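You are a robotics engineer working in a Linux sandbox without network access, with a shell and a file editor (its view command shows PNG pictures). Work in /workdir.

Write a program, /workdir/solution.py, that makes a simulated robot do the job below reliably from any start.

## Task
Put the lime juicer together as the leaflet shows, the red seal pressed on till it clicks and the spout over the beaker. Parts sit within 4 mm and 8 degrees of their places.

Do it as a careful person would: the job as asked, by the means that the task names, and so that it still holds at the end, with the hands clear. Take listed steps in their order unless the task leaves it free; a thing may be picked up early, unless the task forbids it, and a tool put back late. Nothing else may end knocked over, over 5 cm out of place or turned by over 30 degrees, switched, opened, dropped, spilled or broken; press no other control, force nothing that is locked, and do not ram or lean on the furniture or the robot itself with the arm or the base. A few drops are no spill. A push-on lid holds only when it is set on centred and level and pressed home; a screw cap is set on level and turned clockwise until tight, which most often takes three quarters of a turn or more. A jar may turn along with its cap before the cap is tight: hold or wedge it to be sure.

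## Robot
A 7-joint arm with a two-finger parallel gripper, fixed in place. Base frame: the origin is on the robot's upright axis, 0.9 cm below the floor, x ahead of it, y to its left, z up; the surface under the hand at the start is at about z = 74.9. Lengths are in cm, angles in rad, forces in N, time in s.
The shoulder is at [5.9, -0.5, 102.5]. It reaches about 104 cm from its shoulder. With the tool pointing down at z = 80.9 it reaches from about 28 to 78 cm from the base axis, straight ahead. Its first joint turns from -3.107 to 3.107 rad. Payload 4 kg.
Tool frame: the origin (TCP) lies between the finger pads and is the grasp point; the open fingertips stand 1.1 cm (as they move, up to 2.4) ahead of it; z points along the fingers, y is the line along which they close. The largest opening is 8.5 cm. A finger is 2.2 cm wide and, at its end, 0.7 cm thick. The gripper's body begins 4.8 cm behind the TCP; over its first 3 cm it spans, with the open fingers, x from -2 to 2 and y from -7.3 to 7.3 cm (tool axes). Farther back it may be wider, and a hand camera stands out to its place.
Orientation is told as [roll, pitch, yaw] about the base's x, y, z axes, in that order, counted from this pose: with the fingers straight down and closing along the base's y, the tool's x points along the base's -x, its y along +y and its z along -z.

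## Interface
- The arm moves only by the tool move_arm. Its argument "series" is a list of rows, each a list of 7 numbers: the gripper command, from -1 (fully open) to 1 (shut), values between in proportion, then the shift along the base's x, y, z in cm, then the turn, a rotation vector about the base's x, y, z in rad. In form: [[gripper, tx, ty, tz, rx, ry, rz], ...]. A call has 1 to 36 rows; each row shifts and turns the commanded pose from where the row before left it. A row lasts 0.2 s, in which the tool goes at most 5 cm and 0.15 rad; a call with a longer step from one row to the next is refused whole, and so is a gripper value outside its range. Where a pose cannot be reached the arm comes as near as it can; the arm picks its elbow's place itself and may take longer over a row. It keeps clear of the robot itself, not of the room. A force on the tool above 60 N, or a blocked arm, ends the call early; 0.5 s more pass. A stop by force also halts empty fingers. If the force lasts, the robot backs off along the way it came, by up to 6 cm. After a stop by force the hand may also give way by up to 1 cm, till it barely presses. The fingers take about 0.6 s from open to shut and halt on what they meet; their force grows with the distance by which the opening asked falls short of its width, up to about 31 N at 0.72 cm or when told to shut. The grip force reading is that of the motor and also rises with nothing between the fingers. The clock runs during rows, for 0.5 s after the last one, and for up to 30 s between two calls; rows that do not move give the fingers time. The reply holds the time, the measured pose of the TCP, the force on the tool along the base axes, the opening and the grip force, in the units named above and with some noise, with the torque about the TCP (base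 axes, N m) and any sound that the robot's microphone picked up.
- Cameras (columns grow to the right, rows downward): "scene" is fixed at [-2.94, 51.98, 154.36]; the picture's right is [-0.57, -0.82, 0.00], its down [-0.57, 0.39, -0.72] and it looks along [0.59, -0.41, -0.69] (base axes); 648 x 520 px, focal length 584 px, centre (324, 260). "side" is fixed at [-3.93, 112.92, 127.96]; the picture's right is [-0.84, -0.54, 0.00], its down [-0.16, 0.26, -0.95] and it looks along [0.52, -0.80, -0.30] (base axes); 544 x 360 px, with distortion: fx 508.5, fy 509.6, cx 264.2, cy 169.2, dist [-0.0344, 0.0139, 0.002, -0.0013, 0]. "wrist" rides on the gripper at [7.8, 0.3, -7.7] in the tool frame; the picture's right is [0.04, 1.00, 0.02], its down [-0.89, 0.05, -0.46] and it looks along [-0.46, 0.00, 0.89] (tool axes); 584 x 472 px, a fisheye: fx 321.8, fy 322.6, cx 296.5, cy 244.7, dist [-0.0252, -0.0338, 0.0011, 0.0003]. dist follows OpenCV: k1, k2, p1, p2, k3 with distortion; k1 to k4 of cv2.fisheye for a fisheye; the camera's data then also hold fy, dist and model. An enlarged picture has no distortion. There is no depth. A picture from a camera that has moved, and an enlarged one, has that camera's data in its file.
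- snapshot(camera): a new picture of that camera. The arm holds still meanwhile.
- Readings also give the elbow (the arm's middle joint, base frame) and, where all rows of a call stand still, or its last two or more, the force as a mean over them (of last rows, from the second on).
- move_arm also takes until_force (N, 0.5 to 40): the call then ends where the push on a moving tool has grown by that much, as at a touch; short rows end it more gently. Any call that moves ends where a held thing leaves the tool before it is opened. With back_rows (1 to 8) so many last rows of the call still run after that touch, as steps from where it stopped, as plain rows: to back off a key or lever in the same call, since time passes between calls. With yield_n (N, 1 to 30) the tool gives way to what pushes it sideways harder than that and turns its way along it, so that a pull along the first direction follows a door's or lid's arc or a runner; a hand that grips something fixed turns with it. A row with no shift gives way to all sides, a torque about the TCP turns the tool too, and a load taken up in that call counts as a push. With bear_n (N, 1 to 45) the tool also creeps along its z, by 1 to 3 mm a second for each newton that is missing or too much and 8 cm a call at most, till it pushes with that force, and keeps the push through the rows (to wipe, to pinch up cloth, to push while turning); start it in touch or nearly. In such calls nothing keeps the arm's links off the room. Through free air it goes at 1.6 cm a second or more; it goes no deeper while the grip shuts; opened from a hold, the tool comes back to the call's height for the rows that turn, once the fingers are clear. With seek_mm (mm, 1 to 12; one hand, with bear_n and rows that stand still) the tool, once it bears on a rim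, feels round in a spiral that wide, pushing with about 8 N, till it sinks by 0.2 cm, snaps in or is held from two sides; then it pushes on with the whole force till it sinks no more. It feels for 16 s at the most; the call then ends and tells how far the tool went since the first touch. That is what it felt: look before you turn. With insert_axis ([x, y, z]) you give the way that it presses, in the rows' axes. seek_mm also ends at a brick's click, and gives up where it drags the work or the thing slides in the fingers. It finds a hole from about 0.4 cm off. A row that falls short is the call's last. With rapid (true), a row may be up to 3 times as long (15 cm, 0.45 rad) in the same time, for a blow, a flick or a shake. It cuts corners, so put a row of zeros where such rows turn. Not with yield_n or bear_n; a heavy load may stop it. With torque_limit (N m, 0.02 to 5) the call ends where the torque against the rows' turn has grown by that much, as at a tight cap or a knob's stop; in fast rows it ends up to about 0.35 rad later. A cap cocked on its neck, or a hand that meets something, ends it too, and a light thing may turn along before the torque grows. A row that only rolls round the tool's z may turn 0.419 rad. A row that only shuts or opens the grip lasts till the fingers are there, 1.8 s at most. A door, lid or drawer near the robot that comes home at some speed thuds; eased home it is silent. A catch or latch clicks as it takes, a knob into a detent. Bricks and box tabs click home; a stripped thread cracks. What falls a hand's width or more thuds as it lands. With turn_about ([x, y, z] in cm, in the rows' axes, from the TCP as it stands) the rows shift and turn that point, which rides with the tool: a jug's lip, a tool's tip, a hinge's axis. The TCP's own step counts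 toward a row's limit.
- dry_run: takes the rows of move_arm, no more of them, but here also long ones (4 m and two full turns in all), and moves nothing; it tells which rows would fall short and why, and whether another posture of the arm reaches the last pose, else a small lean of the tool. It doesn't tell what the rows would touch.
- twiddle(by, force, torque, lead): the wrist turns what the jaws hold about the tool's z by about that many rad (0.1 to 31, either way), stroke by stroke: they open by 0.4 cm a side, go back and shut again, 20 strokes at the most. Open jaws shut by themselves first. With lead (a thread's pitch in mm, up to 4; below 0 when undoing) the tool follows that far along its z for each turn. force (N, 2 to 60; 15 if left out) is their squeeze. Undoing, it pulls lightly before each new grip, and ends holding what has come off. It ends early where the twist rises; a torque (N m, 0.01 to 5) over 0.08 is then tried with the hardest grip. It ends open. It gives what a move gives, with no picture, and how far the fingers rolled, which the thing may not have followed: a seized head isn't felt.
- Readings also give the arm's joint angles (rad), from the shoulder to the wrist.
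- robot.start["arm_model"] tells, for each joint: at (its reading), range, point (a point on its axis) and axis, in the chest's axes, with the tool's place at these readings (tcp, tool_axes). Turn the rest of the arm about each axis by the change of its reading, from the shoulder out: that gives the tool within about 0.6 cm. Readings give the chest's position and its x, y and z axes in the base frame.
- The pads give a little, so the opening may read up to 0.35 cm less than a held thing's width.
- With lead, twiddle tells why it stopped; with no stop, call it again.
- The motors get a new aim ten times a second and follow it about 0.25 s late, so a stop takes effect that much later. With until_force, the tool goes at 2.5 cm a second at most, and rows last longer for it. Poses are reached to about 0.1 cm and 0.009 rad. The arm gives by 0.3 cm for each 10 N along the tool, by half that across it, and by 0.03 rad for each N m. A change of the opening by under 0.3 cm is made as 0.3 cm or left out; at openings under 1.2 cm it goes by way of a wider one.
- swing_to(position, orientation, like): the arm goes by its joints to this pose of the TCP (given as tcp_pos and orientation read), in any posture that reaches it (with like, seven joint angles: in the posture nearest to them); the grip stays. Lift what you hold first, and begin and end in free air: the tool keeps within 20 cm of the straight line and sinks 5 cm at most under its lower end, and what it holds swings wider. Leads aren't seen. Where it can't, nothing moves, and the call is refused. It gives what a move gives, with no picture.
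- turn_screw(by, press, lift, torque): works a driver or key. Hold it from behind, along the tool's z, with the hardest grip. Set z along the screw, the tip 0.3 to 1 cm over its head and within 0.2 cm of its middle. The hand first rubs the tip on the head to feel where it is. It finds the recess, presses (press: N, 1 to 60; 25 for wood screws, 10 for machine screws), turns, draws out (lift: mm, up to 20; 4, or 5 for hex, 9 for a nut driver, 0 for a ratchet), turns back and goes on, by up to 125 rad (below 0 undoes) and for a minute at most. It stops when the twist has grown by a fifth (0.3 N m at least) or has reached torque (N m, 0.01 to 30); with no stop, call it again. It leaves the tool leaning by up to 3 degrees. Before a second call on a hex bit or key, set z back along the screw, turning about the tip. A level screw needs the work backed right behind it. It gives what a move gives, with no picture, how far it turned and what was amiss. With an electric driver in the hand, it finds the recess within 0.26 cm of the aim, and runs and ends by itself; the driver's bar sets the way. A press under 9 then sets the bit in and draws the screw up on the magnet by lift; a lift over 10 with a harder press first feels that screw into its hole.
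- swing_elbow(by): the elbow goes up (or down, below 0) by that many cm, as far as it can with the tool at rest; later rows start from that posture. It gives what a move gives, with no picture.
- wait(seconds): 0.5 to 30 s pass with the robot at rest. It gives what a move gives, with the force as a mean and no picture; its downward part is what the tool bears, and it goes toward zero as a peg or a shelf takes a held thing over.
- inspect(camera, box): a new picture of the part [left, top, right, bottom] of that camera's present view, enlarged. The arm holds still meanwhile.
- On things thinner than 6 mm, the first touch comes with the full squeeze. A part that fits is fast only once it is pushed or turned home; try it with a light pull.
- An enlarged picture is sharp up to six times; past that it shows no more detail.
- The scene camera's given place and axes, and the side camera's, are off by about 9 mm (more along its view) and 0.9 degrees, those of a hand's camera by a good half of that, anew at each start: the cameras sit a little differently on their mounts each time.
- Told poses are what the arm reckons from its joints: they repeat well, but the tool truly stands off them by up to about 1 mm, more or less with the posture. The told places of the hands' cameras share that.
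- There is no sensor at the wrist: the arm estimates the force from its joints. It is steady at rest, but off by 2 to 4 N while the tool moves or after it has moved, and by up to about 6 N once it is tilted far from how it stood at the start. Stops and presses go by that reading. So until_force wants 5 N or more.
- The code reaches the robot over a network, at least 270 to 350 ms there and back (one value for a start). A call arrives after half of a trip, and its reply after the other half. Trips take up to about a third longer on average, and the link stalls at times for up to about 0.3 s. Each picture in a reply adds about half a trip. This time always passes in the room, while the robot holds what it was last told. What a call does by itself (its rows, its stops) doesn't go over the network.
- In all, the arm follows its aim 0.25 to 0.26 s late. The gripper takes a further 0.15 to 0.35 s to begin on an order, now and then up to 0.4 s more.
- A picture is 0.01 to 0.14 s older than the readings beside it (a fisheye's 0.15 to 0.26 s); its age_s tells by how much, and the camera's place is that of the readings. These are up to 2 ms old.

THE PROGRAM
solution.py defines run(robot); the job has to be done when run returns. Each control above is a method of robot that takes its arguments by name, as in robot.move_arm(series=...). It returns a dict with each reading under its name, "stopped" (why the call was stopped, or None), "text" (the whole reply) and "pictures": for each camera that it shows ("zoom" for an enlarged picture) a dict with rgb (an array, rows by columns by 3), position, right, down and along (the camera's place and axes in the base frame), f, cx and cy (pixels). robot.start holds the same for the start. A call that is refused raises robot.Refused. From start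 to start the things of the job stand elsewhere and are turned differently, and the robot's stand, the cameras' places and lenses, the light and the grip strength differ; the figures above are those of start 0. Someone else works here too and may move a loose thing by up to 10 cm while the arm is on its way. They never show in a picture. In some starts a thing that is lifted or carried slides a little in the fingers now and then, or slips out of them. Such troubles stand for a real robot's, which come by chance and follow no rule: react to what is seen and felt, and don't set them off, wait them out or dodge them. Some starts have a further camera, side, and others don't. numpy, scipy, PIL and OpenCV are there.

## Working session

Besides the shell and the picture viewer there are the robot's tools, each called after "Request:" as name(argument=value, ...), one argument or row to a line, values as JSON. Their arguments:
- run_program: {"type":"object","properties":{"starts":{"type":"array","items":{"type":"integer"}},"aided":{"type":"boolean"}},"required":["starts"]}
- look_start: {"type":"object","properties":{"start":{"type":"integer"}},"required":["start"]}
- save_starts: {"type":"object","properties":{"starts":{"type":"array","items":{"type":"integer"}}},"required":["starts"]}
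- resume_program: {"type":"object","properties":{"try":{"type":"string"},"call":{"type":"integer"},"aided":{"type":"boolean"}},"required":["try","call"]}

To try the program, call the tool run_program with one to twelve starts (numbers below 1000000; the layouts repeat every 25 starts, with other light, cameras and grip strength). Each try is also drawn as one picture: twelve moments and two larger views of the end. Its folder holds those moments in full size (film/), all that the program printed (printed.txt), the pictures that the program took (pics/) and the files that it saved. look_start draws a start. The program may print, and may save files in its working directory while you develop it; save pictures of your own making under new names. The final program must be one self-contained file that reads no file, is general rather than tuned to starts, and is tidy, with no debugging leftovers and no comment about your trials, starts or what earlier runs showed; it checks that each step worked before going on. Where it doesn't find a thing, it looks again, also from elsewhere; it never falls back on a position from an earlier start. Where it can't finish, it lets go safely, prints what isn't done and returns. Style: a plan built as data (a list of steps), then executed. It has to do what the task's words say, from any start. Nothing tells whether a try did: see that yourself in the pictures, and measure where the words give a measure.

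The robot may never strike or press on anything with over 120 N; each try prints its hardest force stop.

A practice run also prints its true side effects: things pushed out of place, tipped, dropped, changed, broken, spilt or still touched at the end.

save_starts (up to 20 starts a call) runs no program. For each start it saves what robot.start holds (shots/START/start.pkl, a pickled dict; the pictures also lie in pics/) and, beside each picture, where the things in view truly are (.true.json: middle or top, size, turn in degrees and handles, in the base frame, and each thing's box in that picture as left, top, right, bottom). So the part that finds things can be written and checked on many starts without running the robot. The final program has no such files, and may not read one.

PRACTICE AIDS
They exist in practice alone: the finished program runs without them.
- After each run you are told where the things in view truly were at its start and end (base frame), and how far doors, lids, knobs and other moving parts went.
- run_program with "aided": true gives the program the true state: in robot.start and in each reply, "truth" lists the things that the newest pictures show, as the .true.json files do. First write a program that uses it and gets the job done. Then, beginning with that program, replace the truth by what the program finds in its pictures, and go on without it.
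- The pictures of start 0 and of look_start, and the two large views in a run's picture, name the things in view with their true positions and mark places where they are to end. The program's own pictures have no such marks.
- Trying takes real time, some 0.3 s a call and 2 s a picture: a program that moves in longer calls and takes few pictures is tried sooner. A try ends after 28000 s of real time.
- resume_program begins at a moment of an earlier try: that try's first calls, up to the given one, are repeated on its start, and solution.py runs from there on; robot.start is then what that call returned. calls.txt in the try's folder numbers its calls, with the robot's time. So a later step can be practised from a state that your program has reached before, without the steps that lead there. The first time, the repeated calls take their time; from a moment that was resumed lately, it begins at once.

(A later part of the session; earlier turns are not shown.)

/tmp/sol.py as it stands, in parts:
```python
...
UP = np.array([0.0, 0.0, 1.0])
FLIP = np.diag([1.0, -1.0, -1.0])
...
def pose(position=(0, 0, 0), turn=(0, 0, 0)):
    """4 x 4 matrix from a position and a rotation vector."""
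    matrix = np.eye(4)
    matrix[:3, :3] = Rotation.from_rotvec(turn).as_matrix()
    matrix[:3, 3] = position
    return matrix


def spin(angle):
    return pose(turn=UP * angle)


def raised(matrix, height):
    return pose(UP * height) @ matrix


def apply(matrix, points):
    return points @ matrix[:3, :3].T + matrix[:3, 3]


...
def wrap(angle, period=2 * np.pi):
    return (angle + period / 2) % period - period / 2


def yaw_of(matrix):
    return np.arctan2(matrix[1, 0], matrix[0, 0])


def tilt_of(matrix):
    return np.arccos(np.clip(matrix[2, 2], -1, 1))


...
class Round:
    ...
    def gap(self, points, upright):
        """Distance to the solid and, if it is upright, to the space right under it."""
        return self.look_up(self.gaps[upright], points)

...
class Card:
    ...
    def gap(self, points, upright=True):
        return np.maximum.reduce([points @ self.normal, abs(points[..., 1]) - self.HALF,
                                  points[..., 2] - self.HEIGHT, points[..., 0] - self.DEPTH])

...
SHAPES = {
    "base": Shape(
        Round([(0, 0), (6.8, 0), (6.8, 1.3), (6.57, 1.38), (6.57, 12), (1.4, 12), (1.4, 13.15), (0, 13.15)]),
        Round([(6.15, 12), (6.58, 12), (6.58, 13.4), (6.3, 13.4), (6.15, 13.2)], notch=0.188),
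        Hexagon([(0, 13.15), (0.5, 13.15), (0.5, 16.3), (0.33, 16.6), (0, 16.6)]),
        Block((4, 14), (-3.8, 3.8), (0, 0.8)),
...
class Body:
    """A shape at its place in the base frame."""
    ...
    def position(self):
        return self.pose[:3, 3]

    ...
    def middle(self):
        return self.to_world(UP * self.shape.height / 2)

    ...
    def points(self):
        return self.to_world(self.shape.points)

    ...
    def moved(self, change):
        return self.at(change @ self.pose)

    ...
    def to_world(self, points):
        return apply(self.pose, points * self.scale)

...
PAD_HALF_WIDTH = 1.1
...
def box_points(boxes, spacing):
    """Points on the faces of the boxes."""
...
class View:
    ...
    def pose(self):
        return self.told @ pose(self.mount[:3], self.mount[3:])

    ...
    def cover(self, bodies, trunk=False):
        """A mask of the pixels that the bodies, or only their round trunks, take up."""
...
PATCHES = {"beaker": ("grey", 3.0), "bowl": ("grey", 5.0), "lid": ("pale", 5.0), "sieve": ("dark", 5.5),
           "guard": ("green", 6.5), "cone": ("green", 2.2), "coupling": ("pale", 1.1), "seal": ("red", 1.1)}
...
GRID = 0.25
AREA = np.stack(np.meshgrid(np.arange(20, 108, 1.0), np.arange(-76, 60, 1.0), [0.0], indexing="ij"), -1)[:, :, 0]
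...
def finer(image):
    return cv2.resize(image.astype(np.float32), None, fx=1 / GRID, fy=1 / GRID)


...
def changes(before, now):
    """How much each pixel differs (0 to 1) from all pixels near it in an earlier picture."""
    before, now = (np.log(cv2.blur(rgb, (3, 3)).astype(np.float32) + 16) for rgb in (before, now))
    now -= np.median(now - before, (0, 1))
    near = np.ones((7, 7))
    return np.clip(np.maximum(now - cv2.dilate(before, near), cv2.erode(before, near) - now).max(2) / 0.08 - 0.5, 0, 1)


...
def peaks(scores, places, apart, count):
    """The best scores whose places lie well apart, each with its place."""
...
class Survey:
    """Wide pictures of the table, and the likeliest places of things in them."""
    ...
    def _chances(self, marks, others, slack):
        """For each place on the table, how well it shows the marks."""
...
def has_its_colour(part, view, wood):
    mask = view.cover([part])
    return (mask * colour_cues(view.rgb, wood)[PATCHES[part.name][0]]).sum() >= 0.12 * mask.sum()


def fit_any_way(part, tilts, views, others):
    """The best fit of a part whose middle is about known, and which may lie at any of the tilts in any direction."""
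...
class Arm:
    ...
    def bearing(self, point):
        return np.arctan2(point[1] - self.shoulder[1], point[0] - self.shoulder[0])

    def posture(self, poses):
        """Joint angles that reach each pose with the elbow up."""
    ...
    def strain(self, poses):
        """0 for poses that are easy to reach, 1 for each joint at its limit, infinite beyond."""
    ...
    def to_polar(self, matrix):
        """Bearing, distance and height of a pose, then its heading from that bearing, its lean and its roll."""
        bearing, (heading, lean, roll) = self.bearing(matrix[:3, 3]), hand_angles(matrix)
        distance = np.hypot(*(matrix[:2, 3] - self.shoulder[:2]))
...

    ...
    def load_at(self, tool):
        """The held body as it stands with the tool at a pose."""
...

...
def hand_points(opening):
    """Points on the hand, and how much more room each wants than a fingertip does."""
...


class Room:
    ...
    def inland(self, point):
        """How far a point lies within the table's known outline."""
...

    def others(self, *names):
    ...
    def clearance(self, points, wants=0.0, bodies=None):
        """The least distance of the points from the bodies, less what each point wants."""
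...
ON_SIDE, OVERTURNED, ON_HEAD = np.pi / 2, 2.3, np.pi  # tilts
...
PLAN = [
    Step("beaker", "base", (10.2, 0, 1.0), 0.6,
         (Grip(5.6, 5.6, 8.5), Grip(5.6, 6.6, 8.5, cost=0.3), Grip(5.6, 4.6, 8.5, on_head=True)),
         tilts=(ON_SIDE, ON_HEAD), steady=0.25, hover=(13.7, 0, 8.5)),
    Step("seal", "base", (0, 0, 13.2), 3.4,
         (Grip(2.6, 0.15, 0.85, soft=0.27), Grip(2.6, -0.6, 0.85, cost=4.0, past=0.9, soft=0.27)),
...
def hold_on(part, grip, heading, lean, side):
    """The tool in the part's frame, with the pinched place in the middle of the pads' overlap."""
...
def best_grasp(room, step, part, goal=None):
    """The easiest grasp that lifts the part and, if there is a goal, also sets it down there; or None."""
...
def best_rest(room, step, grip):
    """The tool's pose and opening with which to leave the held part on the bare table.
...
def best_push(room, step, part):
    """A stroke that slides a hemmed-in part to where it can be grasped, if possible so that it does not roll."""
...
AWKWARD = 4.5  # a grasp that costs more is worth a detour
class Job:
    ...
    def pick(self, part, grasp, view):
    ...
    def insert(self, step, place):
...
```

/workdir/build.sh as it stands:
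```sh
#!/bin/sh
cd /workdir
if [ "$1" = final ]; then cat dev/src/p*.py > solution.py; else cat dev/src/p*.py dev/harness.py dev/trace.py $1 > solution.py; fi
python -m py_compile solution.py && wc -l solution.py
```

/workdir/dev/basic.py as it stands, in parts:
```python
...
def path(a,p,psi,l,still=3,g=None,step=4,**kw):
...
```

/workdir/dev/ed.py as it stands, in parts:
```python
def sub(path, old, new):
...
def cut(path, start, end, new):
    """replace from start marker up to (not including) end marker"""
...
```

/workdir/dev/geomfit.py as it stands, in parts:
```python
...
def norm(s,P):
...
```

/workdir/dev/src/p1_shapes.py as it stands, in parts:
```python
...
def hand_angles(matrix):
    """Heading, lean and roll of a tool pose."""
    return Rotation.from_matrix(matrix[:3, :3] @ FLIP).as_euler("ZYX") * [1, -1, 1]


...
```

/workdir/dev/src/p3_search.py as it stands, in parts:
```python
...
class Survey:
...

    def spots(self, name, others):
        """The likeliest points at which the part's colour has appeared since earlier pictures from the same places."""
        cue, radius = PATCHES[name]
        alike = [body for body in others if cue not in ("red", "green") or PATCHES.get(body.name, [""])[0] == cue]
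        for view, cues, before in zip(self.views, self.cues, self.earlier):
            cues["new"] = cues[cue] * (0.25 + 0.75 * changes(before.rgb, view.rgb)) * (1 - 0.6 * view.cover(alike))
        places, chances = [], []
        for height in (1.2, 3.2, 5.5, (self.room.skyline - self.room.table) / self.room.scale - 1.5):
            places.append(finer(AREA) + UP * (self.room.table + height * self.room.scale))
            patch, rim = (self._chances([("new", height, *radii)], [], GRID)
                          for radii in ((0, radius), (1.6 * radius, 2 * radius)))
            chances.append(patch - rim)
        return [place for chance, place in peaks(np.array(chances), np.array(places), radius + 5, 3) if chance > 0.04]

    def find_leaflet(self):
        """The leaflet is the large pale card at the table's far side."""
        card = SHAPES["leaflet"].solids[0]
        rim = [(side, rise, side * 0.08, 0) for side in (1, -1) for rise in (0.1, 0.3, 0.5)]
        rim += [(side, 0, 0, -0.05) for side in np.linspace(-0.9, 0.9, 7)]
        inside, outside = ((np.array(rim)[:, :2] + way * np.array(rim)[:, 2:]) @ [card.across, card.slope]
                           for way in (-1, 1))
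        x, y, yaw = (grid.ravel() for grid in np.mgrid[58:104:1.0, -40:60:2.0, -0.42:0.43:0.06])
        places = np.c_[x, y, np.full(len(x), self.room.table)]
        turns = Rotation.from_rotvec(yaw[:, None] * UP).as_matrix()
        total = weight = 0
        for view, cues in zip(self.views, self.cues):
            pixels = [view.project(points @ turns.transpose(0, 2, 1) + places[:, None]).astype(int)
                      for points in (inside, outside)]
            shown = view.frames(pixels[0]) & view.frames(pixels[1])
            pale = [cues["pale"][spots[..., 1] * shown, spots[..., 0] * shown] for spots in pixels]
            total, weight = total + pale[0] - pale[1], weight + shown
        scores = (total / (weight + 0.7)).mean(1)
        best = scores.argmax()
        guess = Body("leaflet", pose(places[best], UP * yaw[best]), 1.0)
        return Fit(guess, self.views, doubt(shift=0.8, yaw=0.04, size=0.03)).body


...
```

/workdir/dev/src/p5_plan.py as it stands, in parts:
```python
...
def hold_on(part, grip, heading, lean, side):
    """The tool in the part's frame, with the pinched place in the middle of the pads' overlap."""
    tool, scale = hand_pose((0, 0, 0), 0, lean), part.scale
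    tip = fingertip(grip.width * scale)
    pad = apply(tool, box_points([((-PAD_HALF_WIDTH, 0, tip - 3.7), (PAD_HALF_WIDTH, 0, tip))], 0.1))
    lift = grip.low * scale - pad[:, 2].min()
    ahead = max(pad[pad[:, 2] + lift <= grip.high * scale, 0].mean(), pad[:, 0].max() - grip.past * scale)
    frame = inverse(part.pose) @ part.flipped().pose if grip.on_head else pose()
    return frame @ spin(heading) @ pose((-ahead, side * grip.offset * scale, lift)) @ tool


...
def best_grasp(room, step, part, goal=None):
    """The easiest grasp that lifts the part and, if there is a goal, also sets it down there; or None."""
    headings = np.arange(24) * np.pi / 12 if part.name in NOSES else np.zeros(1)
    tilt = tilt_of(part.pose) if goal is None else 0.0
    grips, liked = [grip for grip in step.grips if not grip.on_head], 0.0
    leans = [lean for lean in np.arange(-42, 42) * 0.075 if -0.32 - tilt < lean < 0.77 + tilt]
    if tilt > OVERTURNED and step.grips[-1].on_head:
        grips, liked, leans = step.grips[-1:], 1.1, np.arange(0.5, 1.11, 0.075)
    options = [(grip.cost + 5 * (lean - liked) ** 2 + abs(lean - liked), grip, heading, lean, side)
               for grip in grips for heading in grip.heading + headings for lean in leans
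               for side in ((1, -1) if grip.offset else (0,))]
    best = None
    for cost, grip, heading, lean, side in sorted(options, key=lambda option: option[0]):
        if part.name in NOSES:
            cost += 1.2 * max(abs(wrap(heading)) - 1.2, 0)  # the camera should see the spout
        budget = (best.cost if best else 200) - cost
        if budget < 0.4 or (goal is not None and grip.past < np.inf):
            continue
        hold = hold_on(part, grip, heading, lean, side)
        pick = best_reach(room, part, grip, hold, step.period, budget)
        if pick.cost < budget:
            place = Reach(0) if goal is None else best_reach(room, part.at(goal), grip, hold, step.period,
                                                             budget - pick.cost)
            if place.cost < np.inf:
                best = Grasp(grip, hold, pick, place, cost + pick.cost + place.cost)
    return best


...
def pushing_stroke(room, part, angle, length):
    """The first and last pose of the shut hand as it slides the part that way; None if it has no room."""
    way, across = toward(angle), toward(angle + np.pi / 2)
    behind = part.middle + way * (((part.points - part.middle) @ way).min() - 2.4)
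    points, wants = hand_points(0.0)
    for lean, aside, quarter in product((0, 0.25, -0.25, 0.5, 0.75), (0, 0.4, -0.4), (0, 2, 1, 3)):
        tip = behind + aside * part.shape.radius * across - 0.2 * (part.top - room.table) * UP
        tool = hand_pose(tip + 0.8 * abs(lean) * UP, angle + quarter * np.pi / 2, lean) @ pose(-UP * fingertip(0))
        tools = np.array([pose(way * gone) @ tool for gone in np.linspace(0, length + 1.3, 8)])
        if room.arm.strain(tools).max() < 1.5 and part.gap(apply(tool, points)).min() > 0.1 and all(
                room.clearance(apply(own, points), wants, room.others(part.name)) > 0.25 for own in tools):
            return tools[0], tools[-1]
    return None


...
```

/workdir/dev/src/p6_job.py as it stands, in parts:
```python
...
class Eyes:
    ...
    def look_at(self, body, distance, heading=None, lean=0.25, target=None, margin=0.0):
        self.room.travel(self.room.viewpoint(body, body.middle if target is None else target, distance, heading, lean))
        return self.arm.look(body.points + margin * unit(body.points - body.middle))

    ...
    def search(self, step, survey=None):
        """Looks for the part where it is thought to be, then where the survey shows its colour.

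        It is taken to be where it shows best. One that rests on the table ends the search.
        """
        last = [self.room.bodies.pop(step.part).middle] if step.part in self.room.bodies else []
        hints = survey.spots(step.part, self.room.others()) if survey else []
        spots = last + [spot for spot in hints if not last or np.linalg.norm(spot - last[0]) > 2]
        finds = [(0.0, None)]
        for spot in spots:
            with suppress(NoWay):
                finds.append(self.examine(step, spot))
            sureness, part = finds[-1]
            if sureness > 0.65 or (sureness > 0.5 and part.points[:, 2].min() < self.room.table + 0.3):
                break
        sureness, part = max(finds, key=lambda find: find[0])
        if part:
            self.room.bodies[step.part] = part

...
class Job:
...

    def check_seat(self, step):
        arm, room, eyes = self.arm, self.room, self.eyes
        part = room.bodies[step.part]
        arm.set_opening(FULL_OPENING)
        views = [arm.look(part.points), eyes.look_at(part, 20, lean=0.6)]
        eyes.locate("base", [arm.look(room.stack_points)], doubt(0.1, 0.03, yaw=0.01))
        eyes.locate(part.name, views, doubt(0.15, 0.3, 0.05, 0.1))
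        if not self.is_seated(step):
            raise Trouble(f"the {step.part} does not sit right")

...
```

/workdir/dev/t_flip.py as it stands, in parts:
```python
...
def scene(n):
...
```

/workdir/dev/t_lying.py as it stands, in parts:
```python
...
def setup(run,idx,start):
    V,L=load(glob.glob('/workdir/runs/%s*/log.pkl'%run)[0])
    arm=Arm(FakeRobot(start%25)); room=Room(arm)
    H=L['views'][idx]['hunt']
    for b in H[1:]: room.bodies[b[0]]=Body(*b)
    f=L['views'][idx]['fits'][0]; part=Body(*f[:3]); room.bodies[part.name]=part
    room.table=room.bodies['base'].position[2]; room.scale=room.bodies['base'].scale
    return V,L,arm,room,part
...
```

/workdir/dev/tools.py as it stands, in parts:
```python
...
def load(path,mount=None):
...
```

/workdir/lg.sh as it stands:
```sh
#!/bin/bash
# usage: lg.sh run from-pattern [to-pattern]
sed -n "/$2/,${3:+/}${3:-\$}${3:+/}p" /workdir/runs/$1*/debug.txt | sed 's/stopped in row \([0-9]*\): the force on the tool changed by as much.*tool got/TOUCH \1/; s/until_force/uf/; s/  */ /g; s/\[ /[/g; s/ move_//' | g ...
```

```bash
cd /workdir && cat > /tmp/d.py <<'E'
import sys; sys.path.insert(0,'/workdir/dev')
from t_lying import *
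V,L,arm,room,part=setup('029_start137',90,137)
f=L['views'][93]['fits'][0]; part=Body(*f[:3]); room.bodies['coupling']=part
step=[s for s in PLAN if s.part==part.name][0]
print(part.pose, part.middle-UP*room.table, arm.bearing(part.middle), {n:b.middle.round(1).tolist() for n,b in room.bodies.items()})
for sh in [(0,0),(3,-3),(5,-5),(8,-6),(0,-6),(10,-10)]:
    p=part.moved(pose((*sh,0))); g=best_grasp(room,step,p); print(sh,g and (g.cost,g.grip.width,arm.to_polar(p.pose@spin(g.pick.turn)@g.hold)))
grip=step.grips[1]
for lean in np.arange(-1.8,2.4,.3):
    hold=hold_on(part,grip,0,lean,0)
    for t in np.arange(6)*np.pi/3:
        tool=part.pose@spin(t)@hold; pol=arm.to_polar(tool)
        if abs(pol[5])<.3 and abs(pol[4])<1.2: print('%.1f'%lean,pol.round(2),arm.strain(tool),arm.strain(raised(tool,7)),arm.posture(tool)[0,4:],(apply(tool,hand_points(3.0)[0])[:,2].min()-room.table).round(2), room.clearance(apply(tool,hand_points(3.0)[0]),hand_points(3.0)[1],room.others('coupling')))
E
python /tmp/d.py
```

```text
[[ 0.027  0.612 -0.79  38.572]
 [ 0.022 -0.791 -0.612 31.541]
 [-0.999 -0.001 -0.035 74.251]
 [ 0.     0.     0.     1.   ]] [37.307 30.561  1.067] 0.7733328242726765 {'base': [60.9, 7.5, 81.4], 'leaflet': [81.1, 30.9, 85.8], 'beaker': [52.1, -19.8, 77.4], 'bowl': [61.2, 34.6, 75.2], 'lid': [41.9, -32.3, 74.9], 'sieve': [42.2, 37.2, 74.7], 'guard': [67.3, -19.3, 75.6], 'cone': [41.5, 13.8, 75.3], 'seal': [44.1, 8.6, 73.6], 'coupling': [37.3, 30.6, 74.2]}
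(0, 0) None
(3, -3) None
(5, -5) None
(8, -6) None
(0, -6) None
(10, -10) None
-1.8 [ 0.77 43.6  73.44 -0.11 -0.19  0.  ] [0.] [0.] [-0.029  0.787 -0.077] -2.23 -0.15
-1.5 [ 0.77 43.69 73.59 -0.11  0.11  0.  ] [0.435] [0.] [ 0.041  0.285 -0.162] -2.02 0.04591108424114651
-1.2 [ 0.78 43.07 73.33 -0.12  0.41  0.  ] [inf] [inf] [ 2.954  0.339 -3.113] -2.42 0.6605364047651914
-0.9 [ 0.78 42.61 73.22 -0.12  0.71  0.  ] [inf] [inf] [2.984 1.101 3.045] -2.43 0.7005689376446023
-0.6 [ 0.78 42.36 73.27 -0.12  1.01  0.  ] [inf] [inf] [2.875 1.887 2.89 ] -2.06 0.7205851742577625
0.6 [ 0.78 42.28 75.67  3.02 -1.01 -0.  ] [inf] [inf] [ 2.876  1.861 -0.245] -2.56 0.8679607591802263
0.9 [ 0.78 42.52 75.98  3.02 -0.71 -0.  ] [inf] [inf] [ 2.975  1.01  -0.08 ] 0.33 0.7806339437503336
1.2 [ 0.78 42.97 76.07  3.02 -0.41 -0.  ] [inf] [inf] [2.891 0.253 0.094] 0.33 0.7606177071371734
1.5 [ 0.77 43.61 75.93  3.03 -0.11 -0.  ] [inf] [inf] [0.034 0.345 2.987] 0.33 0.7205851742577625
1.8 [ 0.77 43.51 76.04  3.03  0.19 -0.  ] [inf] [inf] [-0.028  0.841  3.062] 0.37 0.7898330694838726
2.1 [ 0.77 43.28 76.07  3.03  0.49 -0.  ] [inf] [inf] [-0.043  1.291  3.079] 0.33 0.3776844384910505
2.4 [ 0.77 43.2  75.87  3.03  0.79 -0.  ] [inf] [inf] [-0.056  1.732  3.08 ] 0.29 -0.10996748949049803
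```

```bash
cd /workdir && python - <<'E'
import sys; sys.path.insert(0,'dev')
from ed import *
sub(p5,'''    ahead = max(pad[pad[:, 2] + lift <= grip.high * scale, 0].mean(), pad[:, 0].max() - grip.past * scale)
''','''    onward = np.sign(lean) * pad[:, 0]
    ahead = np.sign(lean) * max(onward[pad[:, 2] + lift <= grip.high * scale].mean(), onward.max() - grip.past * scale)
''')
E
cat > dev/t_cover.py <<'E'
import sys; sys.path.insert(0,'/workdir/dev')
from t_flip import *
rng=np.random.default_rng(int(sys.argv[2]) if len(sys.argv)>2 else 0)
name=sys.argv[1]; step=[s for s in PLAN if s.part==name][0]; tally={}
for trial in range(int(sys.argv[3]) if len(sys.argv)>3 else 40):
    n=int(rng.integers(25)); arm,room=scene(n)
    if name not in room.bodies: continue
    base=room.bodies['base']; part=room.bodies.pop(name); src=part.position.copy()
    for s in PLAN[:PLAN.index(step)]:
        room.bodies[s.part]=Body(s.part,pose(base.to_world(np.array(s.seat)),UP*yaw_of(base.pose)),base.scale); room.stack.append(s.part)
    tilt={'cone':2.3,'beaker':np.pi/2,'coupling':np.pi/2,'seal':0}.get(name,0) if len(sys.argv)<5 else float(sys.argv[4])
    while True:
        at=src+rng.random()*(base.position-src)+rng.normal(size=3)*[7,7,0]
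        p=part.at(pose(at,UP*rng.random()*6.28)@pose(turn=(0,tilt,0))); p=p.moved(pose(UP*(room.table-p.points[:,2].min())))
        if room.clearance(p.points)>0.05 and room.clearance(p.middle[None])>.05: break
    room.bodies[name]=p; t=time.time(); res=''
    seat=pose(base.to_world(np.array(step.seat)),UP*yaw_of(base.pose))
    g=best_grasp(room,step,p,seat)
    if g and g.cost<AWKWARD: res='direct'
    else:
        g=best_grasp(room,step,p)
        if g:
            arm.held=room.bodies.pop(name).at(inverse(g.hold)); arm.reading=dict(arm.reading,grip_width=g.grip.width*part.scale)
            try: r=best_rest(room,step,g.grip); res='stand' if tilt_of(arm.load_at(r[0]).pose)<1.3 else 'lay'
            except Trouble: res='NO REST'
        else:
            try: best_push(room,step,p); res='push'
            except Trouble: res='NO WAY'
    tally[res]=tally.get(res,0)+1
    if res.isupper(): print(n,res,p.middle.round(1),'dist %.0f'%np.hypot(*(p.middle-arm.shoulder)[:2]),'head %.1f'%wrap(np.arctan2(*p.pose[1::-1,2])-arm.bearing(p.middle)),'inland %.1f'%room.inland(p.middle),{b.name:round(float(b.gap(p.points).min()),1) for b in room.others(name) if b.gap(p.points).min()<3.9},'%.0fs'%(time.time()-t),flush=True)
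print(name,tally)
E
(timeout 550 python dev/t_cover.py coupling 0 70 > /tmp/c1.txt &  timeout 550 python dev/t_cover.py beaker 0 70 > /tmp/c2.txt; wait); cat /tmp/c1.txt /tmp/c2.txt
```

```text
17 NO WAY [84.2 -6.7 75.1] dist 78 head -2.5 inland -2.7 {'base': 1.3, 'beaker': 2.7, 'bowl': 3.8} 1s
2 NO WAY [ 48.  -12.5  74.1] dist 44 head -2.3 inland 11.7 {'base': 1.4, 'beaker': 2.5, 'bowl': 3.8, 'sieve': 3.8} 6s
7 NO WAY [69.   6.5 76. ] dist 63 head -1.3 inland -0.8 {'base': 0.7, 'bowl': 1.5, 'sieve': 1.5} 2s
17 NO WAY [67.5  5.  75.1] dist 62 head -0.6 inland 13.6 {'base': 0.1, 'bowl': 0.9, 'sieve': 0.9} 2s
8 NO WAY [77.  -7.8 74.7] dist 71 head 0.7 inland 5.8 {} 1s
4 NO WAY [ 72.3 -22.7  75.4] dist 70 head 3.0 inland 9.6 {'base': 1.6, 'beaker': 3.6, 'bowl': 2.4, 'sieve': 2.4} 2s
8 NO WAY [70.2  0.  74.7] dist 64 head 3.0 inland 10.3 {'base': 0.8, 'bowl': 1.5, 'sieve': 1.5} 3s
18 NO WAY [81.  -2.5 74.3] dist 75 head -1.0 inland -0.6 {'base': 1.4, 'beaker': 2.5} 1s
18 NO WAY [81.6  8.  74.3] dist 76 head -0.5 inland -2.3 {'base': 3.0} 1s
2 NO WAY [ 61.5 -19.8  74.1] dist 59 head -1.1 inland 13.6 {'base': 0.3, 'beaker': 3.8, 'bowl': 1.1, 'sieve': 1.1} 2s
4 NO WAY [ 59.1 -24.2  75.4] dist 58 head 1.9 inland 15.8 {'base': 0.7, 'beaker': 2.0, 'bowl': 2.5, 'sieve': 2.5} 5s
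4 NO WAY [ 73.3 -12.7  75.4] dist 68 head 1.3 inland 7.0 {'base': 0.3, 'bowl': 1.1, 'sieve': 1.1} 2s
coupling {'push': 10, 'stand': 30, 'lay': 18, 'NO WAY': 12}
24 NO WAY [ 67.4 -31.4  76.2] dist 69 head -0.6 inland 12.6 {'base': 1.2, 'guard': 0.7} 6s
beaker {'lay': 18, 'stand': 41, 'push': 10, 'NO WAY': 1}/tmp/sol.py:1332: UserWarning: Gimbal lock detected. Setting third angle to zero since it is not possible to uniquely determine all angles.
  _, _, _, twists, _, rolls = np.transpose([arm.to_polar(tool) for tool in tools])
/tmp/sol.py:1332: UserWarning: Gimbal lock detected. Setting third angle to zero since it is not possible to uniquely determine all angles.
  _, _, _, twists, _, rolls = np.transpose([arm.to_polar(tool) for tool in tools])
```

```bash
cd /workdir && python - <<'E'
import sys; sys.path.insert(0,'dev')
from ed import *
sub(p1,'''    return Rotation.from_matrix(matrix[:3, :3] @ FLIP).as_euler("ZYX") * [1, -1, 1]
''','''    x, y, z = matrix[2, :3]
    return np.array([yaw_of(matrix), np.arctan2(x, np.hypot(y, z)), np.arctan2(-y, -z)])
''')
sub(p5,'''    for lean, aside, quarter in product((0, 0.25, -0.25, 0.5, 0.75), (0, 0.4, -0.4), (0, 2, 1, 3)):''','''    for lean, aside, quarter in product((0, 0.25, -0.25, 0.5, -0.5, 0.75, 1.0), (0, 0.4, -0.4), (0, 2, 1, 3, .5, 1.5, 2.5, 3.5)):''')
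E
(timeout 570 python dev/t_cover.py coupling 0 70 > /tmp/c1.txt &  (timeout 270 python dev/t_cover.py seal 0 70;  timeout 290 python dev/t_cover.py cone 0 50) > /tmp/c2.txt; wait); cat /tmp/c1.txt /tmp/c2.txt
```

```text
17 NO WAY [84.2 -6.7 75.1] dist 78 head -2.5 inland -2.7 {'base': 1.3, 'beaker': 2.7, 'bowl': 3.8} 2s
8 NO WAY [77.  -7.8 74.7] dist 71 head 0.7 inland 5.8 {} 4s
4 NO WAY [ 72.3 -22.7  75.4] dist 70 head 3.0 inland 9.6 {'base': 1.6, 'beaker': 3.6, 'bowl': 2.4, 'sieve': 2.4} 4s
8 NO WAY [70.2  0.  74.7] dist 64 head 3.0 inland 10.3 {'base': 0.8, 'bowl': 1.5, 'sieve': 1.5} 15s
18 NO WAY [81.  -2.5 74.3] dist 75 head -1.0 inland -0.6 {'base': 1.4, 'beaker': 2.5} 3s
2 NO WAY [ 61.5 -19.8  74.1] dist 59 head -1.1 inland 13.6 {'base': 0.3, 'beaker': 3.8, 'bowl': 1.1, 'sieve': 1.1} 9s
4 NO WAY [ 73.3 -12.7  75.4] dist 68 head 1.3 inland 7.0 {'base': 0.3, 'bowl': 1.1, 'sieve': 1.1} 5s
coupling {'push': 15, 'stand': 30, 'lay': 18, 'NO WAY': 7}
6 NO WAY [56.8 -3.6 73.5] dist 51 head 0.1 inland 15.1 {'base': 0.3} 10s
15 NO WAY [ 70.8 -16.2  75.1] dist 67 head 0.2 inland 0.6 {'base': 1.3, 'beaker': 2.4} 4s
19 NO WAY [61.1 -6.3 74.5] dist 55 head 0.1 inland 12.1 {'base': 1.0, 'beaker': 2.2} 12s
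8 NO WAY [ 56.7 -13.1  74.1] dist 52 head 0.3 inland 13.5 {'base': 0.2, 'beaker': 1.3} 9s
seal {'direct': 57, 'stand': 5, 'push': 4, 'NO WAY': 4}
21 NO WAY [62.5  3.9 75.2] dist 57 head -0.6 inland 18.0 {'base': 3.2, 'bowl': 3.8, 'sieve': 3.8} 35s
15 NO WAY [27.9 -5.1 76.8] dist 22 head 1.3 inland -4.2 {} 12s
2 NO WAY [ 63.8 -16.8  75.2] dist 60 head 1.8 inland 11.7 {'base': 2.1, 'beaker': 3.8, 'bowl': 2.6, 'sieve': 2.6} 25s
21 NO WAY [57.7 -6.3 75.2] dist 52 head 1.4 inland 11.9 {'base': 2.4, 'bowl': 3.0, 'sieve': 3.0} 31s
23 NO WAY [ 63.1 -24.5  75.3] dist 62 head 0.0 inland 5.8 {'base': 1.7, 'bowl': 2.4, 'sieve': 2.4} 15s
2 NO WAY [ 31.9 -29.2  75.2] dist 39 head -2.7 inland -3.2 {} 11s
11 NO WAY [45.4  9.4 75.8] dist 40 head -1.6 inland 13.8 {'base': 3.3, 'bowl': 3.8, 'sieve': 3.8} 27s
23 NO WAY [ 52.6 -11.1  75.3] dist 48 head -0.6 inland 16.4 {'base': 1.7, 'bowl': 2.3, 'sieve': 2.3} 24s
2 NO WAY [ 39.8 -23.9  75.2] dist 41 head 2.3 inland 4.3 {} 14s
24 NO WAY [57.3 -9.1 75.6] dist 52 head 0.6 inland 16.1 {'base': 2.3, 'beaker': 2.8, 'bowl': 3.9, 'sieve': 3.9} 28s
16 NO WAY [ 40.6 -25.8  75.8] dist 43 head -2.2 inland 8.4 {} 22s
8 NO WAY [54.5 -5.3 75.8] dist 49 head -1.0 inland 11.8 {'base': 1.7, 'bowl': 2.2, 'sieve': 2.2} 21s
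20 NO WAY [73.8 -5.1 76.4] dist 68 head -0.9 inland -0.6 {'base': 3.0, 'bowl': 3.5, 'sieve': 3.5} 8s
```

```bash
cd /workdir && python - <<'E'
import sys; sys.path.insert(0,'dev')
from ed import *
sub(p5,'''    pad = apply(tool, box_points([((-PAD_HALF_WIDTH, 0, tip - 3.7), (PAD_HALF_WIDTH, 0, tip))], 0.1))
''','''    length = 3.7 if abs(lean) < ON_SIDE else 1.6  # from beyond the part's foot, only the pads' ends count
    pad = apply(tool, box_points([((-PAD_HALF_WIDTH, 0, tip - length), (PAD_HALF_WIDTH, 0, tip))], 0.1))
''')
sub(p5,'''    for lean, aside, quarter in product((0, 0.25, -0.25, 0.5, -0.5, 0.75, 1.0), (0, 0.4, -0.4), (0, 2, 1, 3, .5, 1.5, 2.5, 3.5)):
''','''    headings = angle + np.array([0, 4, 2, 6, 1, 3, 5, 7]) * np.pi / 4
    for lean, aside, heading in product((0, 0.25, -0.25, 0.5, -0.5, 0.75, 1.0), (0, 0.4, -0.4), headings):
''')
sub(p5,'angle + quarter * np.pi / 2, lean)','heading, lean)')
E
(timeout 570 python dev/t_cover.py cone 0 50 > /tmp/c1.txt &  timeout 570 python dev/t_cover.py coupling 1 70 > /tmp/c2.txt; wait); cat /tmp/c1.txt /tmp/c2.txt
```

```text
cone {'lay': 28, 'stand': 15, 'push': 7}
6 NO WAY [ 59.1 -11.5  74.1] dist 54 head -2.7 inland 16.1 {'base': 0.1, 'beaker': 1.8, 'bowl': 1.0, 'sieve': 1.0} 5s
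24 NO WAY [ 58.5 -12.9  74.5] dist 54 head -2.0 inland 16.2 {'base': 0.1, 'beaker': 2.1, 'bowl': 1.3, 'sieve': 1.3} 5s
20 NO WAY [ 70.6 -15.2  75.3] dist 66 head -1.5 inland 3.0 {'base': 0.6, 'bowl': 1.3, 'sieve': 1.3} 4s
coupling {'stand': 30, 'lay': 25, 'push': 12, 'NO WAY': 3}
```

```bash
cd /workdir; ./build.sh dev/exp_slip.py
```

```text
2089 solution.py
```

Request:
run_program(
  starts=[130,131,132,133],
  aided=true,
)

```text
start 130: the program ran to its end; ended at 635 s after 214 calls; force stops 0; side effects: none; picture: runs/030_start130/film.png
truly, at the start (base frame, cm): juicer base middle [68.1, -17.4, 81.7], turned -58.0 degrees; juice beaker middle [39.6, -25.1, 77.8], turned -95.0 degrees; juice bowl middle [67.1, -39.2, 75.8], turned 47.0 degrees; pulp sieve middle [68.0, 5.6, 75.2], turned -177.0 degrees; drive coupling middle [48.1, -19.1, 75.3], turned -78.0 degrees; reamer cone middle [38.3, -13.7, 75.9], turned 95.0 degrees; splash guard middle [43.1, -35.5, 76.1], turned 66.0 degrees; juicer lid middle [50.6, 12.1, 75.4], turned 169.0 degrees; shaft seal middle [58.3, -0.5, 74.2], turned -44.0 degrees
truly, at the end (base frame, cm): juicer base middle [68.1, -17.4, 81.7], turned -58.0 degrees; juice beaker middle [106.1, -100.9, 2.4], turned -45.0 degrees; juice bowl middle [67.1, -39.2, 75.8], turned 47.0 degrees; pulp sieve middle [68.0, 5.6, 75.2], turned -177.0 degrees; drive coupling middle [48.1, -19.1, 75.3], turned -78.0 degrees; reamer cone middle [38.3, -13.7, 75.9], turned 95.0 degrees; splash guard middle [43.1, -35.5, 76.1], turned 66.0 degrees; juicer lid middle [50.6, 12.1, 75.4], turned 169.0 degrees; shaft seal middle [58.3, -0.5, 74.2], turned -44.0 degrees
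beaker: the beaker has slipped out of the fingers
beaker: the beaker is not found
beaker: the beaker is not found
beaker: the beaker is not found
beaker: the hand cannot get at the beaker
beaker: the beaker is not found
beaker: the beaker is not found
beaker: the beaker is not found
Not done: beaker, seal, bowl, sieve, coupling, cone, guard, lid

start 131: the program ran to its end; ended at 1357 s after 527 calls; force stops 0; side effects: none; picture: runs/030_start131/film.png
truly, at the start (base frame, cm): juicer base middle [64.7, -8.4, 81.1], turned -92.0 degrees; juice beaker middle [45.9, -13.9, 77.2], turned 0.0 degrees; juice bowl middle [61.6, 40.3, 75.1], turned 36.0 degrees; pulp sieve middle [41.5, 31.5, 74.6], turned 148.0 degrees; drive coupling middle [46.2, 7.6, 74.6], turned 70.0 degrees; reamer cone middle [55.4, 10.9, 75.2], turned -113.0 degrees; splash guard middle [82.4, -29.2, 75.5], turned -120.0 degrees; juicer lid middle [52.9, -29.8, 74.8], turned 96.0 degrees; shaft seal middle [48.5, -1.4, 73.5], turned -176.0 degrees
truly, at the end (base frame, cm): juicer base middle [64.7, -8.4, 81.1], turned -92.0 degrees; juice beaker middle [64.5, -14.8, 78.1], turned -14.0 degrees; juice bowl middle [64.7, -6.6, 86.7], turned -92.0 degrees; pulp sieve middle [64.7, -4.9, 88.7], turned 100.0 degrees; drive coupling middle [64.8, -4.9, 88.3], turned 34.0 degrees; reamer cone middle [55.4, 10.9, 75.2], turned -113.0 degrees; splash guard middle [82.4, -29.2, 75.5], turned -120.0 degrees; juicer lid middle [52.9, -29.8, 74.8], turned 96.0 degrees; shaft seal middle [64.8, -5.0, 86.3], turned -159.0 degrees
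beaker: the beaker has slipped out of the fingers
seal: the seal has slipped out of the fingers
bowl: the bowl has slipped out of the fingers
sieve: the sieve has slipped out of the fingers
coupling: the coupling has slipped out of the fingers
coupling: the coupling is not found
coupling: the coupling is not found
coupling: the coupling is not found
coupling: the coupling is not found
coupling: the coupling is not found
coupling: the hand cannot get at the coupling
coupling: the coupling is not found
Not done: coupling, cone, guard, lid

start 132: the program ran to its end; ended at 1372 s after 600 calls; force stops 0; side effects: none; picture: runs/030_start132/film.png
truly, at the start (base frame, cm): juicer base middle [61.0, -2.8, 83.3], turned -107.0 degrees; juice beaker middle [35.4, 2.7, 79.2], turned -141.0 degrees; juice bowl middle [60.7, 17.4, 77.1], turned -81.0 degrees; pulp sieve middle [62.7, -36.4, 76.5], turned 159.0 degrees; drive coupling middle [33.6, -27.0, 76.6], turned -104.0 degrees; reamer cone middle [35.6, -12.1, 77.2], turned -130.0 degrees; splash guard middle [40.0, 21.9, 77.5], turned -47.0 degrees; juicer lid middle [37.2, -44.0, 76.7], turned -86.0 degrees; shaft seal middle [48.5, -1.0, 75.4], turned 42.0 degrees
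truly, at the end (base frame, cm): juicer base middle [61.1, -2.8, 83.3], turned -107.0 degrees; juice beaker middle [59.1, -9.0, 80.2], turned 13.0 degrees; juice bowl middle [61.6, -1.1, 89.1], turned -107.0 degrees; pulp sieve middle [62.2, 0.6, 91.1], turned -171.0 degrees; drive coupling middle [62.2, 0.7, 90.7], turned 133.0 degrees; reamer cone middle [62.2, 0.7, 92.6], turned -107.0 degrees; splash guard middle [62.1, 0.7, 94.0], turned 163.0 degrees; juicer lid middle [62.2, 0.7, 97.6], turned 146.0 degrees; shaft seal middle [62.1, 0.7, 88.7], turned -48.0 degrees
beaker: the beaker has slipped out of the fingers
seal: the seal has slipped out of the fingers
bowl: the bowl has slipped out of the fingers
sieve: the sieve has slipped out of the fingers
coupling: the coupling has slipped out of the fingers
cone: the cone has slipped out of the fingers
guard: the guard has slipped out of the fingers
lid: the lid has slipped out of the fingers
The juicer is put together.

start 133: the program ran to its end; ended at 732 s after 258 calls; force stops 0; side effects: none; picture: runs/030_start133/film.png
truly, at the start (base frame, cm): juicer base middle [63.3, -10.0, 81.6], turned -110.0 degrees; juice beaker middle [46.6, -14.9, 77.8], turned -35.0 degrees; juice bowl middle [53.1, 16.1, 75.7], turned 144.0 degrees; pulp sieve middle [83.3, -30.9, 75.2], turned -21.0 degrees; drive coupling middle [79.0, -9.5, 75.2], turned 9.0 degrees; reamer cone middle [46.9, -1.3, 75.9], turned 9.0 degrees; splash guard middle [69.2, 21.3, 76.1], turned 121.0 degrees; juicer lid middle [54.6, -31.0, 75.4], turned 77.0 degrees; shaft seal middle [42.9, -10.4, 74.2], turned -160.0 degrees
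truly, at the end (base frame, cm): 
beaker: the beaker has slipped out of the fingers
seal: the seal has slipped out of the fingers
seal: the hand cannot get at the seal
seal: the hand cannot get at the seal
seal: the hand cannot get at the seal
seal: the hand cannot get at the seal
seal: the hand cannot get at the seal
seal: the hand cannot get at the seal
seal: the hand cannot get at the seal
Not done: seal, bowl, sieve, coupling, cone, guard, lid
```

```bash
cd /workdir; W=200 ./lg.sh 030_start131 'DROP coupling' 'give_up' | grep -v '^ #\|>> find \|is_in_place\|best_grasp' | head -24;  grep '^T' runs/030_start131/debug.txt | grep coupl; echo; W=200 ./lg.sh 030_start133 'DROP seal' 'give_up' | grep -v '^ #\|>> find \|is_in_place\|best_grasp' | head -14; grep '^T' runs/030_start133/debug.txt | grep 'seal\|beaker'
```

```text
DROP coupling 15 16
!! TROUBLE the coupling has slipped out of the fingers
>> recover coupling cpu 160
>> survey cpu 160
>> spots [[-16.2, -3.0, 0.5], [-16.4, 3.8, -14.0], [-18.7, -12.2, -12.1]]
>> fit_any_way views [108, 109] from [54.39 -36.53 74.67] m 0.27/0.24 middle [53.69 -34.75 72.57] tilt 21 | truth [64.8, -4.9, 88.3] tilt 0
>> examine None
>> fit_any_way views [110, 111] from [48.62 -7.88 88.78] m 0.09/0.13 middle [49.47 -9.64 88.56] tilt 85 | truth [64.8, -4.9, 88.3] tilt 0
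>> examine None
>> fit_any_way views [112, 113] from [48.38 -1.12 74.28] m 0.06/0.11 middle [48.48 -1.03 74.33] tilt 90 | truth [64.8, -4.9, 88.3] tilt 0
>> examine None
>> fit_any_way views [114, 115] from [46.12 -17.12 76.21] m 0.07/0.12 middle [46.17 -17.15 76.25] tilt 92 | truth [64.8, -4.9, 88.3] tilt 0
>> examine None
>> carry_out coupling cpu 188
>> fetch coupling cpu 188
!! TROUBLE the coupling is not found
>> recover coupling cpu 188
>> survey cpu 188
>> spots [[-28.2, 25.5, 0.5], [34.3, -63.7, 0.5], [16.6, -66.5, 0.5]]
>> fit_any_way views [121, 122] from [51.39 -36.47 74.67] m 0.25/0.31 middle [51.25 -33.83 73.16] tilt 104 | truth [64.8, -4.9, 88.3] tilt 0
>> examine None
>> fit_any_way views [123, 124] from [36.62 20.62 88.78] m 0.28/0.32 middle [36.16 21.33 88.12] tilt 88 | truth [64.8, -4.9, 88.3] tilt 0
>> examine None
>> fit_any_way views [125, 126] from [99.12 -68.62 88.78] m 0.54/0.57 middle [97.48 -69.1 86.78] tilt 108 | truth [64.8, -4.9, 88.3] tilt 0
T {'name': 'drive coupling', 'centre': [64.8, -4.9, 88.3], 'size': [1.9, 2.2, 3.1], 'yaw': 34.0, 'tilt': 0, 'foot_top_z': [86.7, 89.8]}

DROP seal 8 15
!! TROUBLE the seal has slipped out of the fingers
>> recover seal cpu 52
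>> survey cpu 52
>> spots [[13.7, 3.5, -0.7], [12.0, 7.8, 3.4], [10.5, -5.0, 12.5]]
>> fit_any_way views [45, 46] from [56.8 -6.77 74.18] m 0.80/0.75 middle [56.85 -6.79 74.17] tilt 0 | truth [42.9, -10.4, 75.6] tilt 0
>> examine middle [56.85 -6.79 74.18] tilt 0 | truth [42.9, -10.4, 75.6] tilt 0
>> carry_out seal cpu 68
>> fetch seal cpu 68
FIT seal locate<fetch views [47] m 0.85/0.86 n 80 d [-0.02 0.03 0. ] rot [0. 0. 0.] | vs truth [13.93 3.63 -1.44]
>> find_turn | vs truth [13.93 3.63 -1.44]
>> push_free seal cpu 70
!! TROUBLE the hand cannot get at the seal
>> recover seal cpu 77
T {'name': 'juice beaker', 'centre': [61.2, -15.9, 78.7], 'size': [5.3, 5.3, 8.1], 'yaw': -135.0, 'tilt': 0, 'foot_top_z': [74.7, 82.8]}
T {'name': 'shaft seal', 'centre': [42.9, -10.4, 75.6], 'size': [2.5, 2.5, 0.9], 'yaw': -160.0, 'tilt': 0, 'foot_top_z': [75.2, 76.1]}
```

View /workdir/runs/030_start133/film.png

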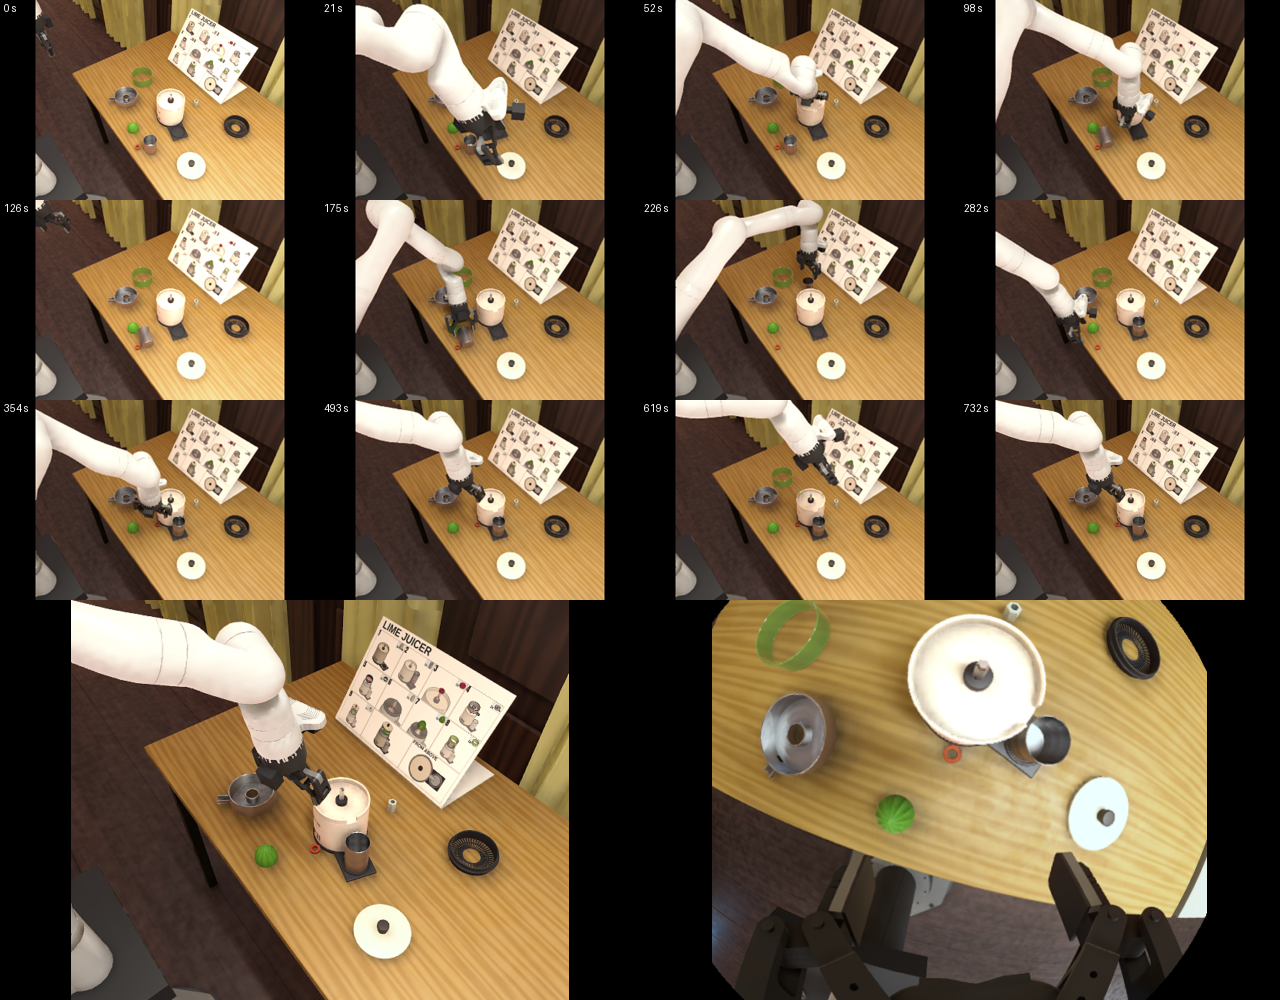

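```bash
cd /workdir && python - <<'E'
import sys; sys.path.insert(0,'dev')
from ed import *
cut(p3,'    def spots(self','    def find_leaflet','''    def spots(self, name, level, others):
        """The likeliest points at which the part's colour has appeared since earlier pictures from the same places.

        The last one lies on top of the juicer, where the part's foot would be at about `level`.
        """
        room, (cue, radius) = self.room, PATCHES[name]
        alike = [body for body in others if cue not in ("red", "green") or PATCHES.get(body.name, [""])[0] == cue]
        for view, cues, before in zip(self.views, self.cues, self.earlier):
            cues["new"] = cues[cue] * (0.25 + 0.75 * changes(before.rgb, view.rgb)) * (1 - 0.6 * view.cover(alike))
        heights = (1.2, 3.2, 5.5, max(level, 12) + SHAPES[name].height / 2)
        places = np.array([finer(AREA) + UP * (room.table + height * room.scale) for height in heights])
        patch, rim = (np.array([self._chances([("new", height, *radii)], [], GRID) for height in heights])
                      for radii in ((0, radius), (1.6 * radius, 2 * radius)))
        spots = [place for chance, place in peaks(patch - rim, places, radius + 5, 3) if chance > 0.04]
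        on_top = np.linalg.norm((places[-1] - room.bodies["base"].position)[..., :2], axis=-1) < max(5.5 - radius, 1)
        return [*spots, places[-1][on_top][(patch - rim)[-1][on_top].argmax()]]

''')
sub(p6,'survey.spots(step.part, self.room.others())','survey.spots(step.part, step.seat[2], self.room.others())')
sub(p5,'''    tilt = tilt_of(part.pose) if goal is None else 0.0
    grips, liked = [grip for grip in step.grips if not grip.on_head], 0.0
    leans = [lean for lean in np.arange(-42, 42) * 0.075 if -0.32 - tilt < lean < 0.77 + tilt]
    if tilt > OVERTURNED and step.grips[-1].on_head:
''','''    play = tilt_of(part.pose) + 0.35 if goal is None else 0.0
    grips, liked = [grip for grip in step.grips if not grip.on_head], 0.0
    leans = [lean for lean in np.arange(-42, 42) * 0.075 if -0.32 - play < lean < 0.77 + play]
    if goal is None and tilt_of(part.pose) > OVERTURNED and step.grips[-1].on_head:
''')
E
cat > /tmp/d.py <<'E'
import sys; sys.path.insert(0,'/workdir/dev')
from t_lying import *
V,L,arm,room,part=setup('030_start133',45,133)
step=[s for s in PLAN if s.part==part.name][0]
part=room.bodies['seal']=part.at(pose((*part.position[:2],room.table)))
g=best_grasp(room,step,part); print(g and (g.cost,g.grip,arm.to_polar(part.pose@spin(g.pick.turn)@g.hold)))
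V,L,arm,room,part=setup('030_start131',108,131); del room.bodies['coupling']
for v in V: v.mount=L['views'][-1]['mount']
ov=[i for i,v in enumerate(V) if v.tag=='overview']; print(ov[:5],[i for i in ov if 100<i<108])
srt=lambda I: sorted([V[i] for i in I],key=lambda v:v.told[1,3])
s=Survey(srt([i for i in ov if 100<i<108]),srt(ov[:5]),room)
print(s.spots('coupling',14.1,room.others()))
E
python /tmp/d.py; timeout 400 python dev/t_cover.py seal 0 70
```

```text
None
[0, 1, 2, 3, 4] [103, 104, 105, 106, 107]
[array([ 46.375, -12.625,  88.199]), array([48.375, -1.125, 74.221]), array([ 46.125, -17.125,  76.149]), array([65.125, -5.625, 88.199])]
6 NO WAY [56.8 -3.6 73.5] dist 51 head 0.1 inland 15.1 {'base': 0.3} 13s
15 NO WAY [ 70.8 -16.2  75.1] dist 67 head 0.2 inland 0.6 {'base': 1.3, 'beaker': 2.4} 5s
19 NO WAY [61.1 -6.3 74.5] dist 55 head 0.1 inland 12.1 {'base': 1.0, 'beaker': 2.2} 15s
8 NO WAY [ 56.7 -13.1  74.1] dist 52 head 0.3 inland 13.5 {'base': 0.2, 'beaker': 1.3} 12s
seal {'direct': 57, 'stand': 7, 'push': 2, 'NO WAY': 4}
```

```bash
cd /workdir && cat > /tmp/fp.py <<'E'
import sys; sys.path.insert(0,'/workdir/dev')
from t_lying import *
for run in sys.argv[1:]:
    V,L=load(glob.glob('/workdir/runs/%s*/log.pkl'%run)[0])
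    for v in V: v.mount=L['views'][-1]['mount']
    B={}; out=[]
    class R: pass
    r=R(); 
    for i,l in enumerate(L['views']):
        for f in l.get('fits',[]): B[f[0]]=Body(*f[:3])
        if l['tag']=='check_seat' and l.get('fits') and l['fits'][0][0] not in('base','lid'):
            name=l['fits'][0][0]; k=[s.part for s in PLAN].index(name); step=PLAN[k+1]; base=B['base']
            r.table=base.position[2]; wood=Survey(V[:5],V[:5],r).wood
            p=Body(step.part,pose(base.to_world(np.array(step.seat))),base.scale)
            views=[V[i+1],V[i+2]] if k<2 else [V[i],V[i+2]]
            f=fit_any_way(p,(0,.35),views,[base]+[B[s.part] for s in PLAN[:k+1]])
            out.append('%s %.2f/%.2f%s'%(step.part,f.match,f.worst,'C' if any(has_its_colour(f.body,v,wood) for v in views) else ''))
    print(run,*out,flush=True)
E
(python /tmp/fp.py 027_start136 027_start137 027_start140 > /tmp/c1.txt & python /tmp/fp.py 027_start142 027_start144 027_start146 > /tmp/c2.txt; wait); cat /tmp/c1.txt /tmp/c2.txt
```

```text
027_start136 seal 0.00/0.00C bowl 0.46/0.46C sieve 0.35/0.33C coupling 0.44/0.24C cone 0.45/0.42 guard 0.56/0.46C lid 0.35/0.30
027_start137 seal 0.43/0.47C bowl 0.50/0.50C sieve 0.35/0.30C coupling 0.51/0.38C cone 0.41/0.40 guard 0.56/0.49C lid 0.39/0.36
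027_start140 seal 0.42/0.47C bowl 0.52/0.52C sieve 0.37/0.33C coupling 0.53/0.45C cone 0.45/0.45 guard 0.57/0.43C lid 0.38/0.31
027_start142 seal 0.41/0.45C bowl 0.47/0.46C sieve 0.41/0.39C coupling 0.47/0.46 cone 0.44/0.45 guard 0.78/0.79C lid 0.44/0.41
027_start144 seal 0.00/0.00C bowl 0.46/0.46C sieve 0.34/0.34C coupling 0.46/0.29C cone 0.39/0.39 guard 0.68/0.61C lid 0.31/0.25
027_start146 seal 0.50/0.53C bowl 0.46/0.47C sieve 0.33/0.21C coupling 0.46/0.36C cone 0.38/0.39 guard 0.50/0.47C lid 0.40/0.41
```

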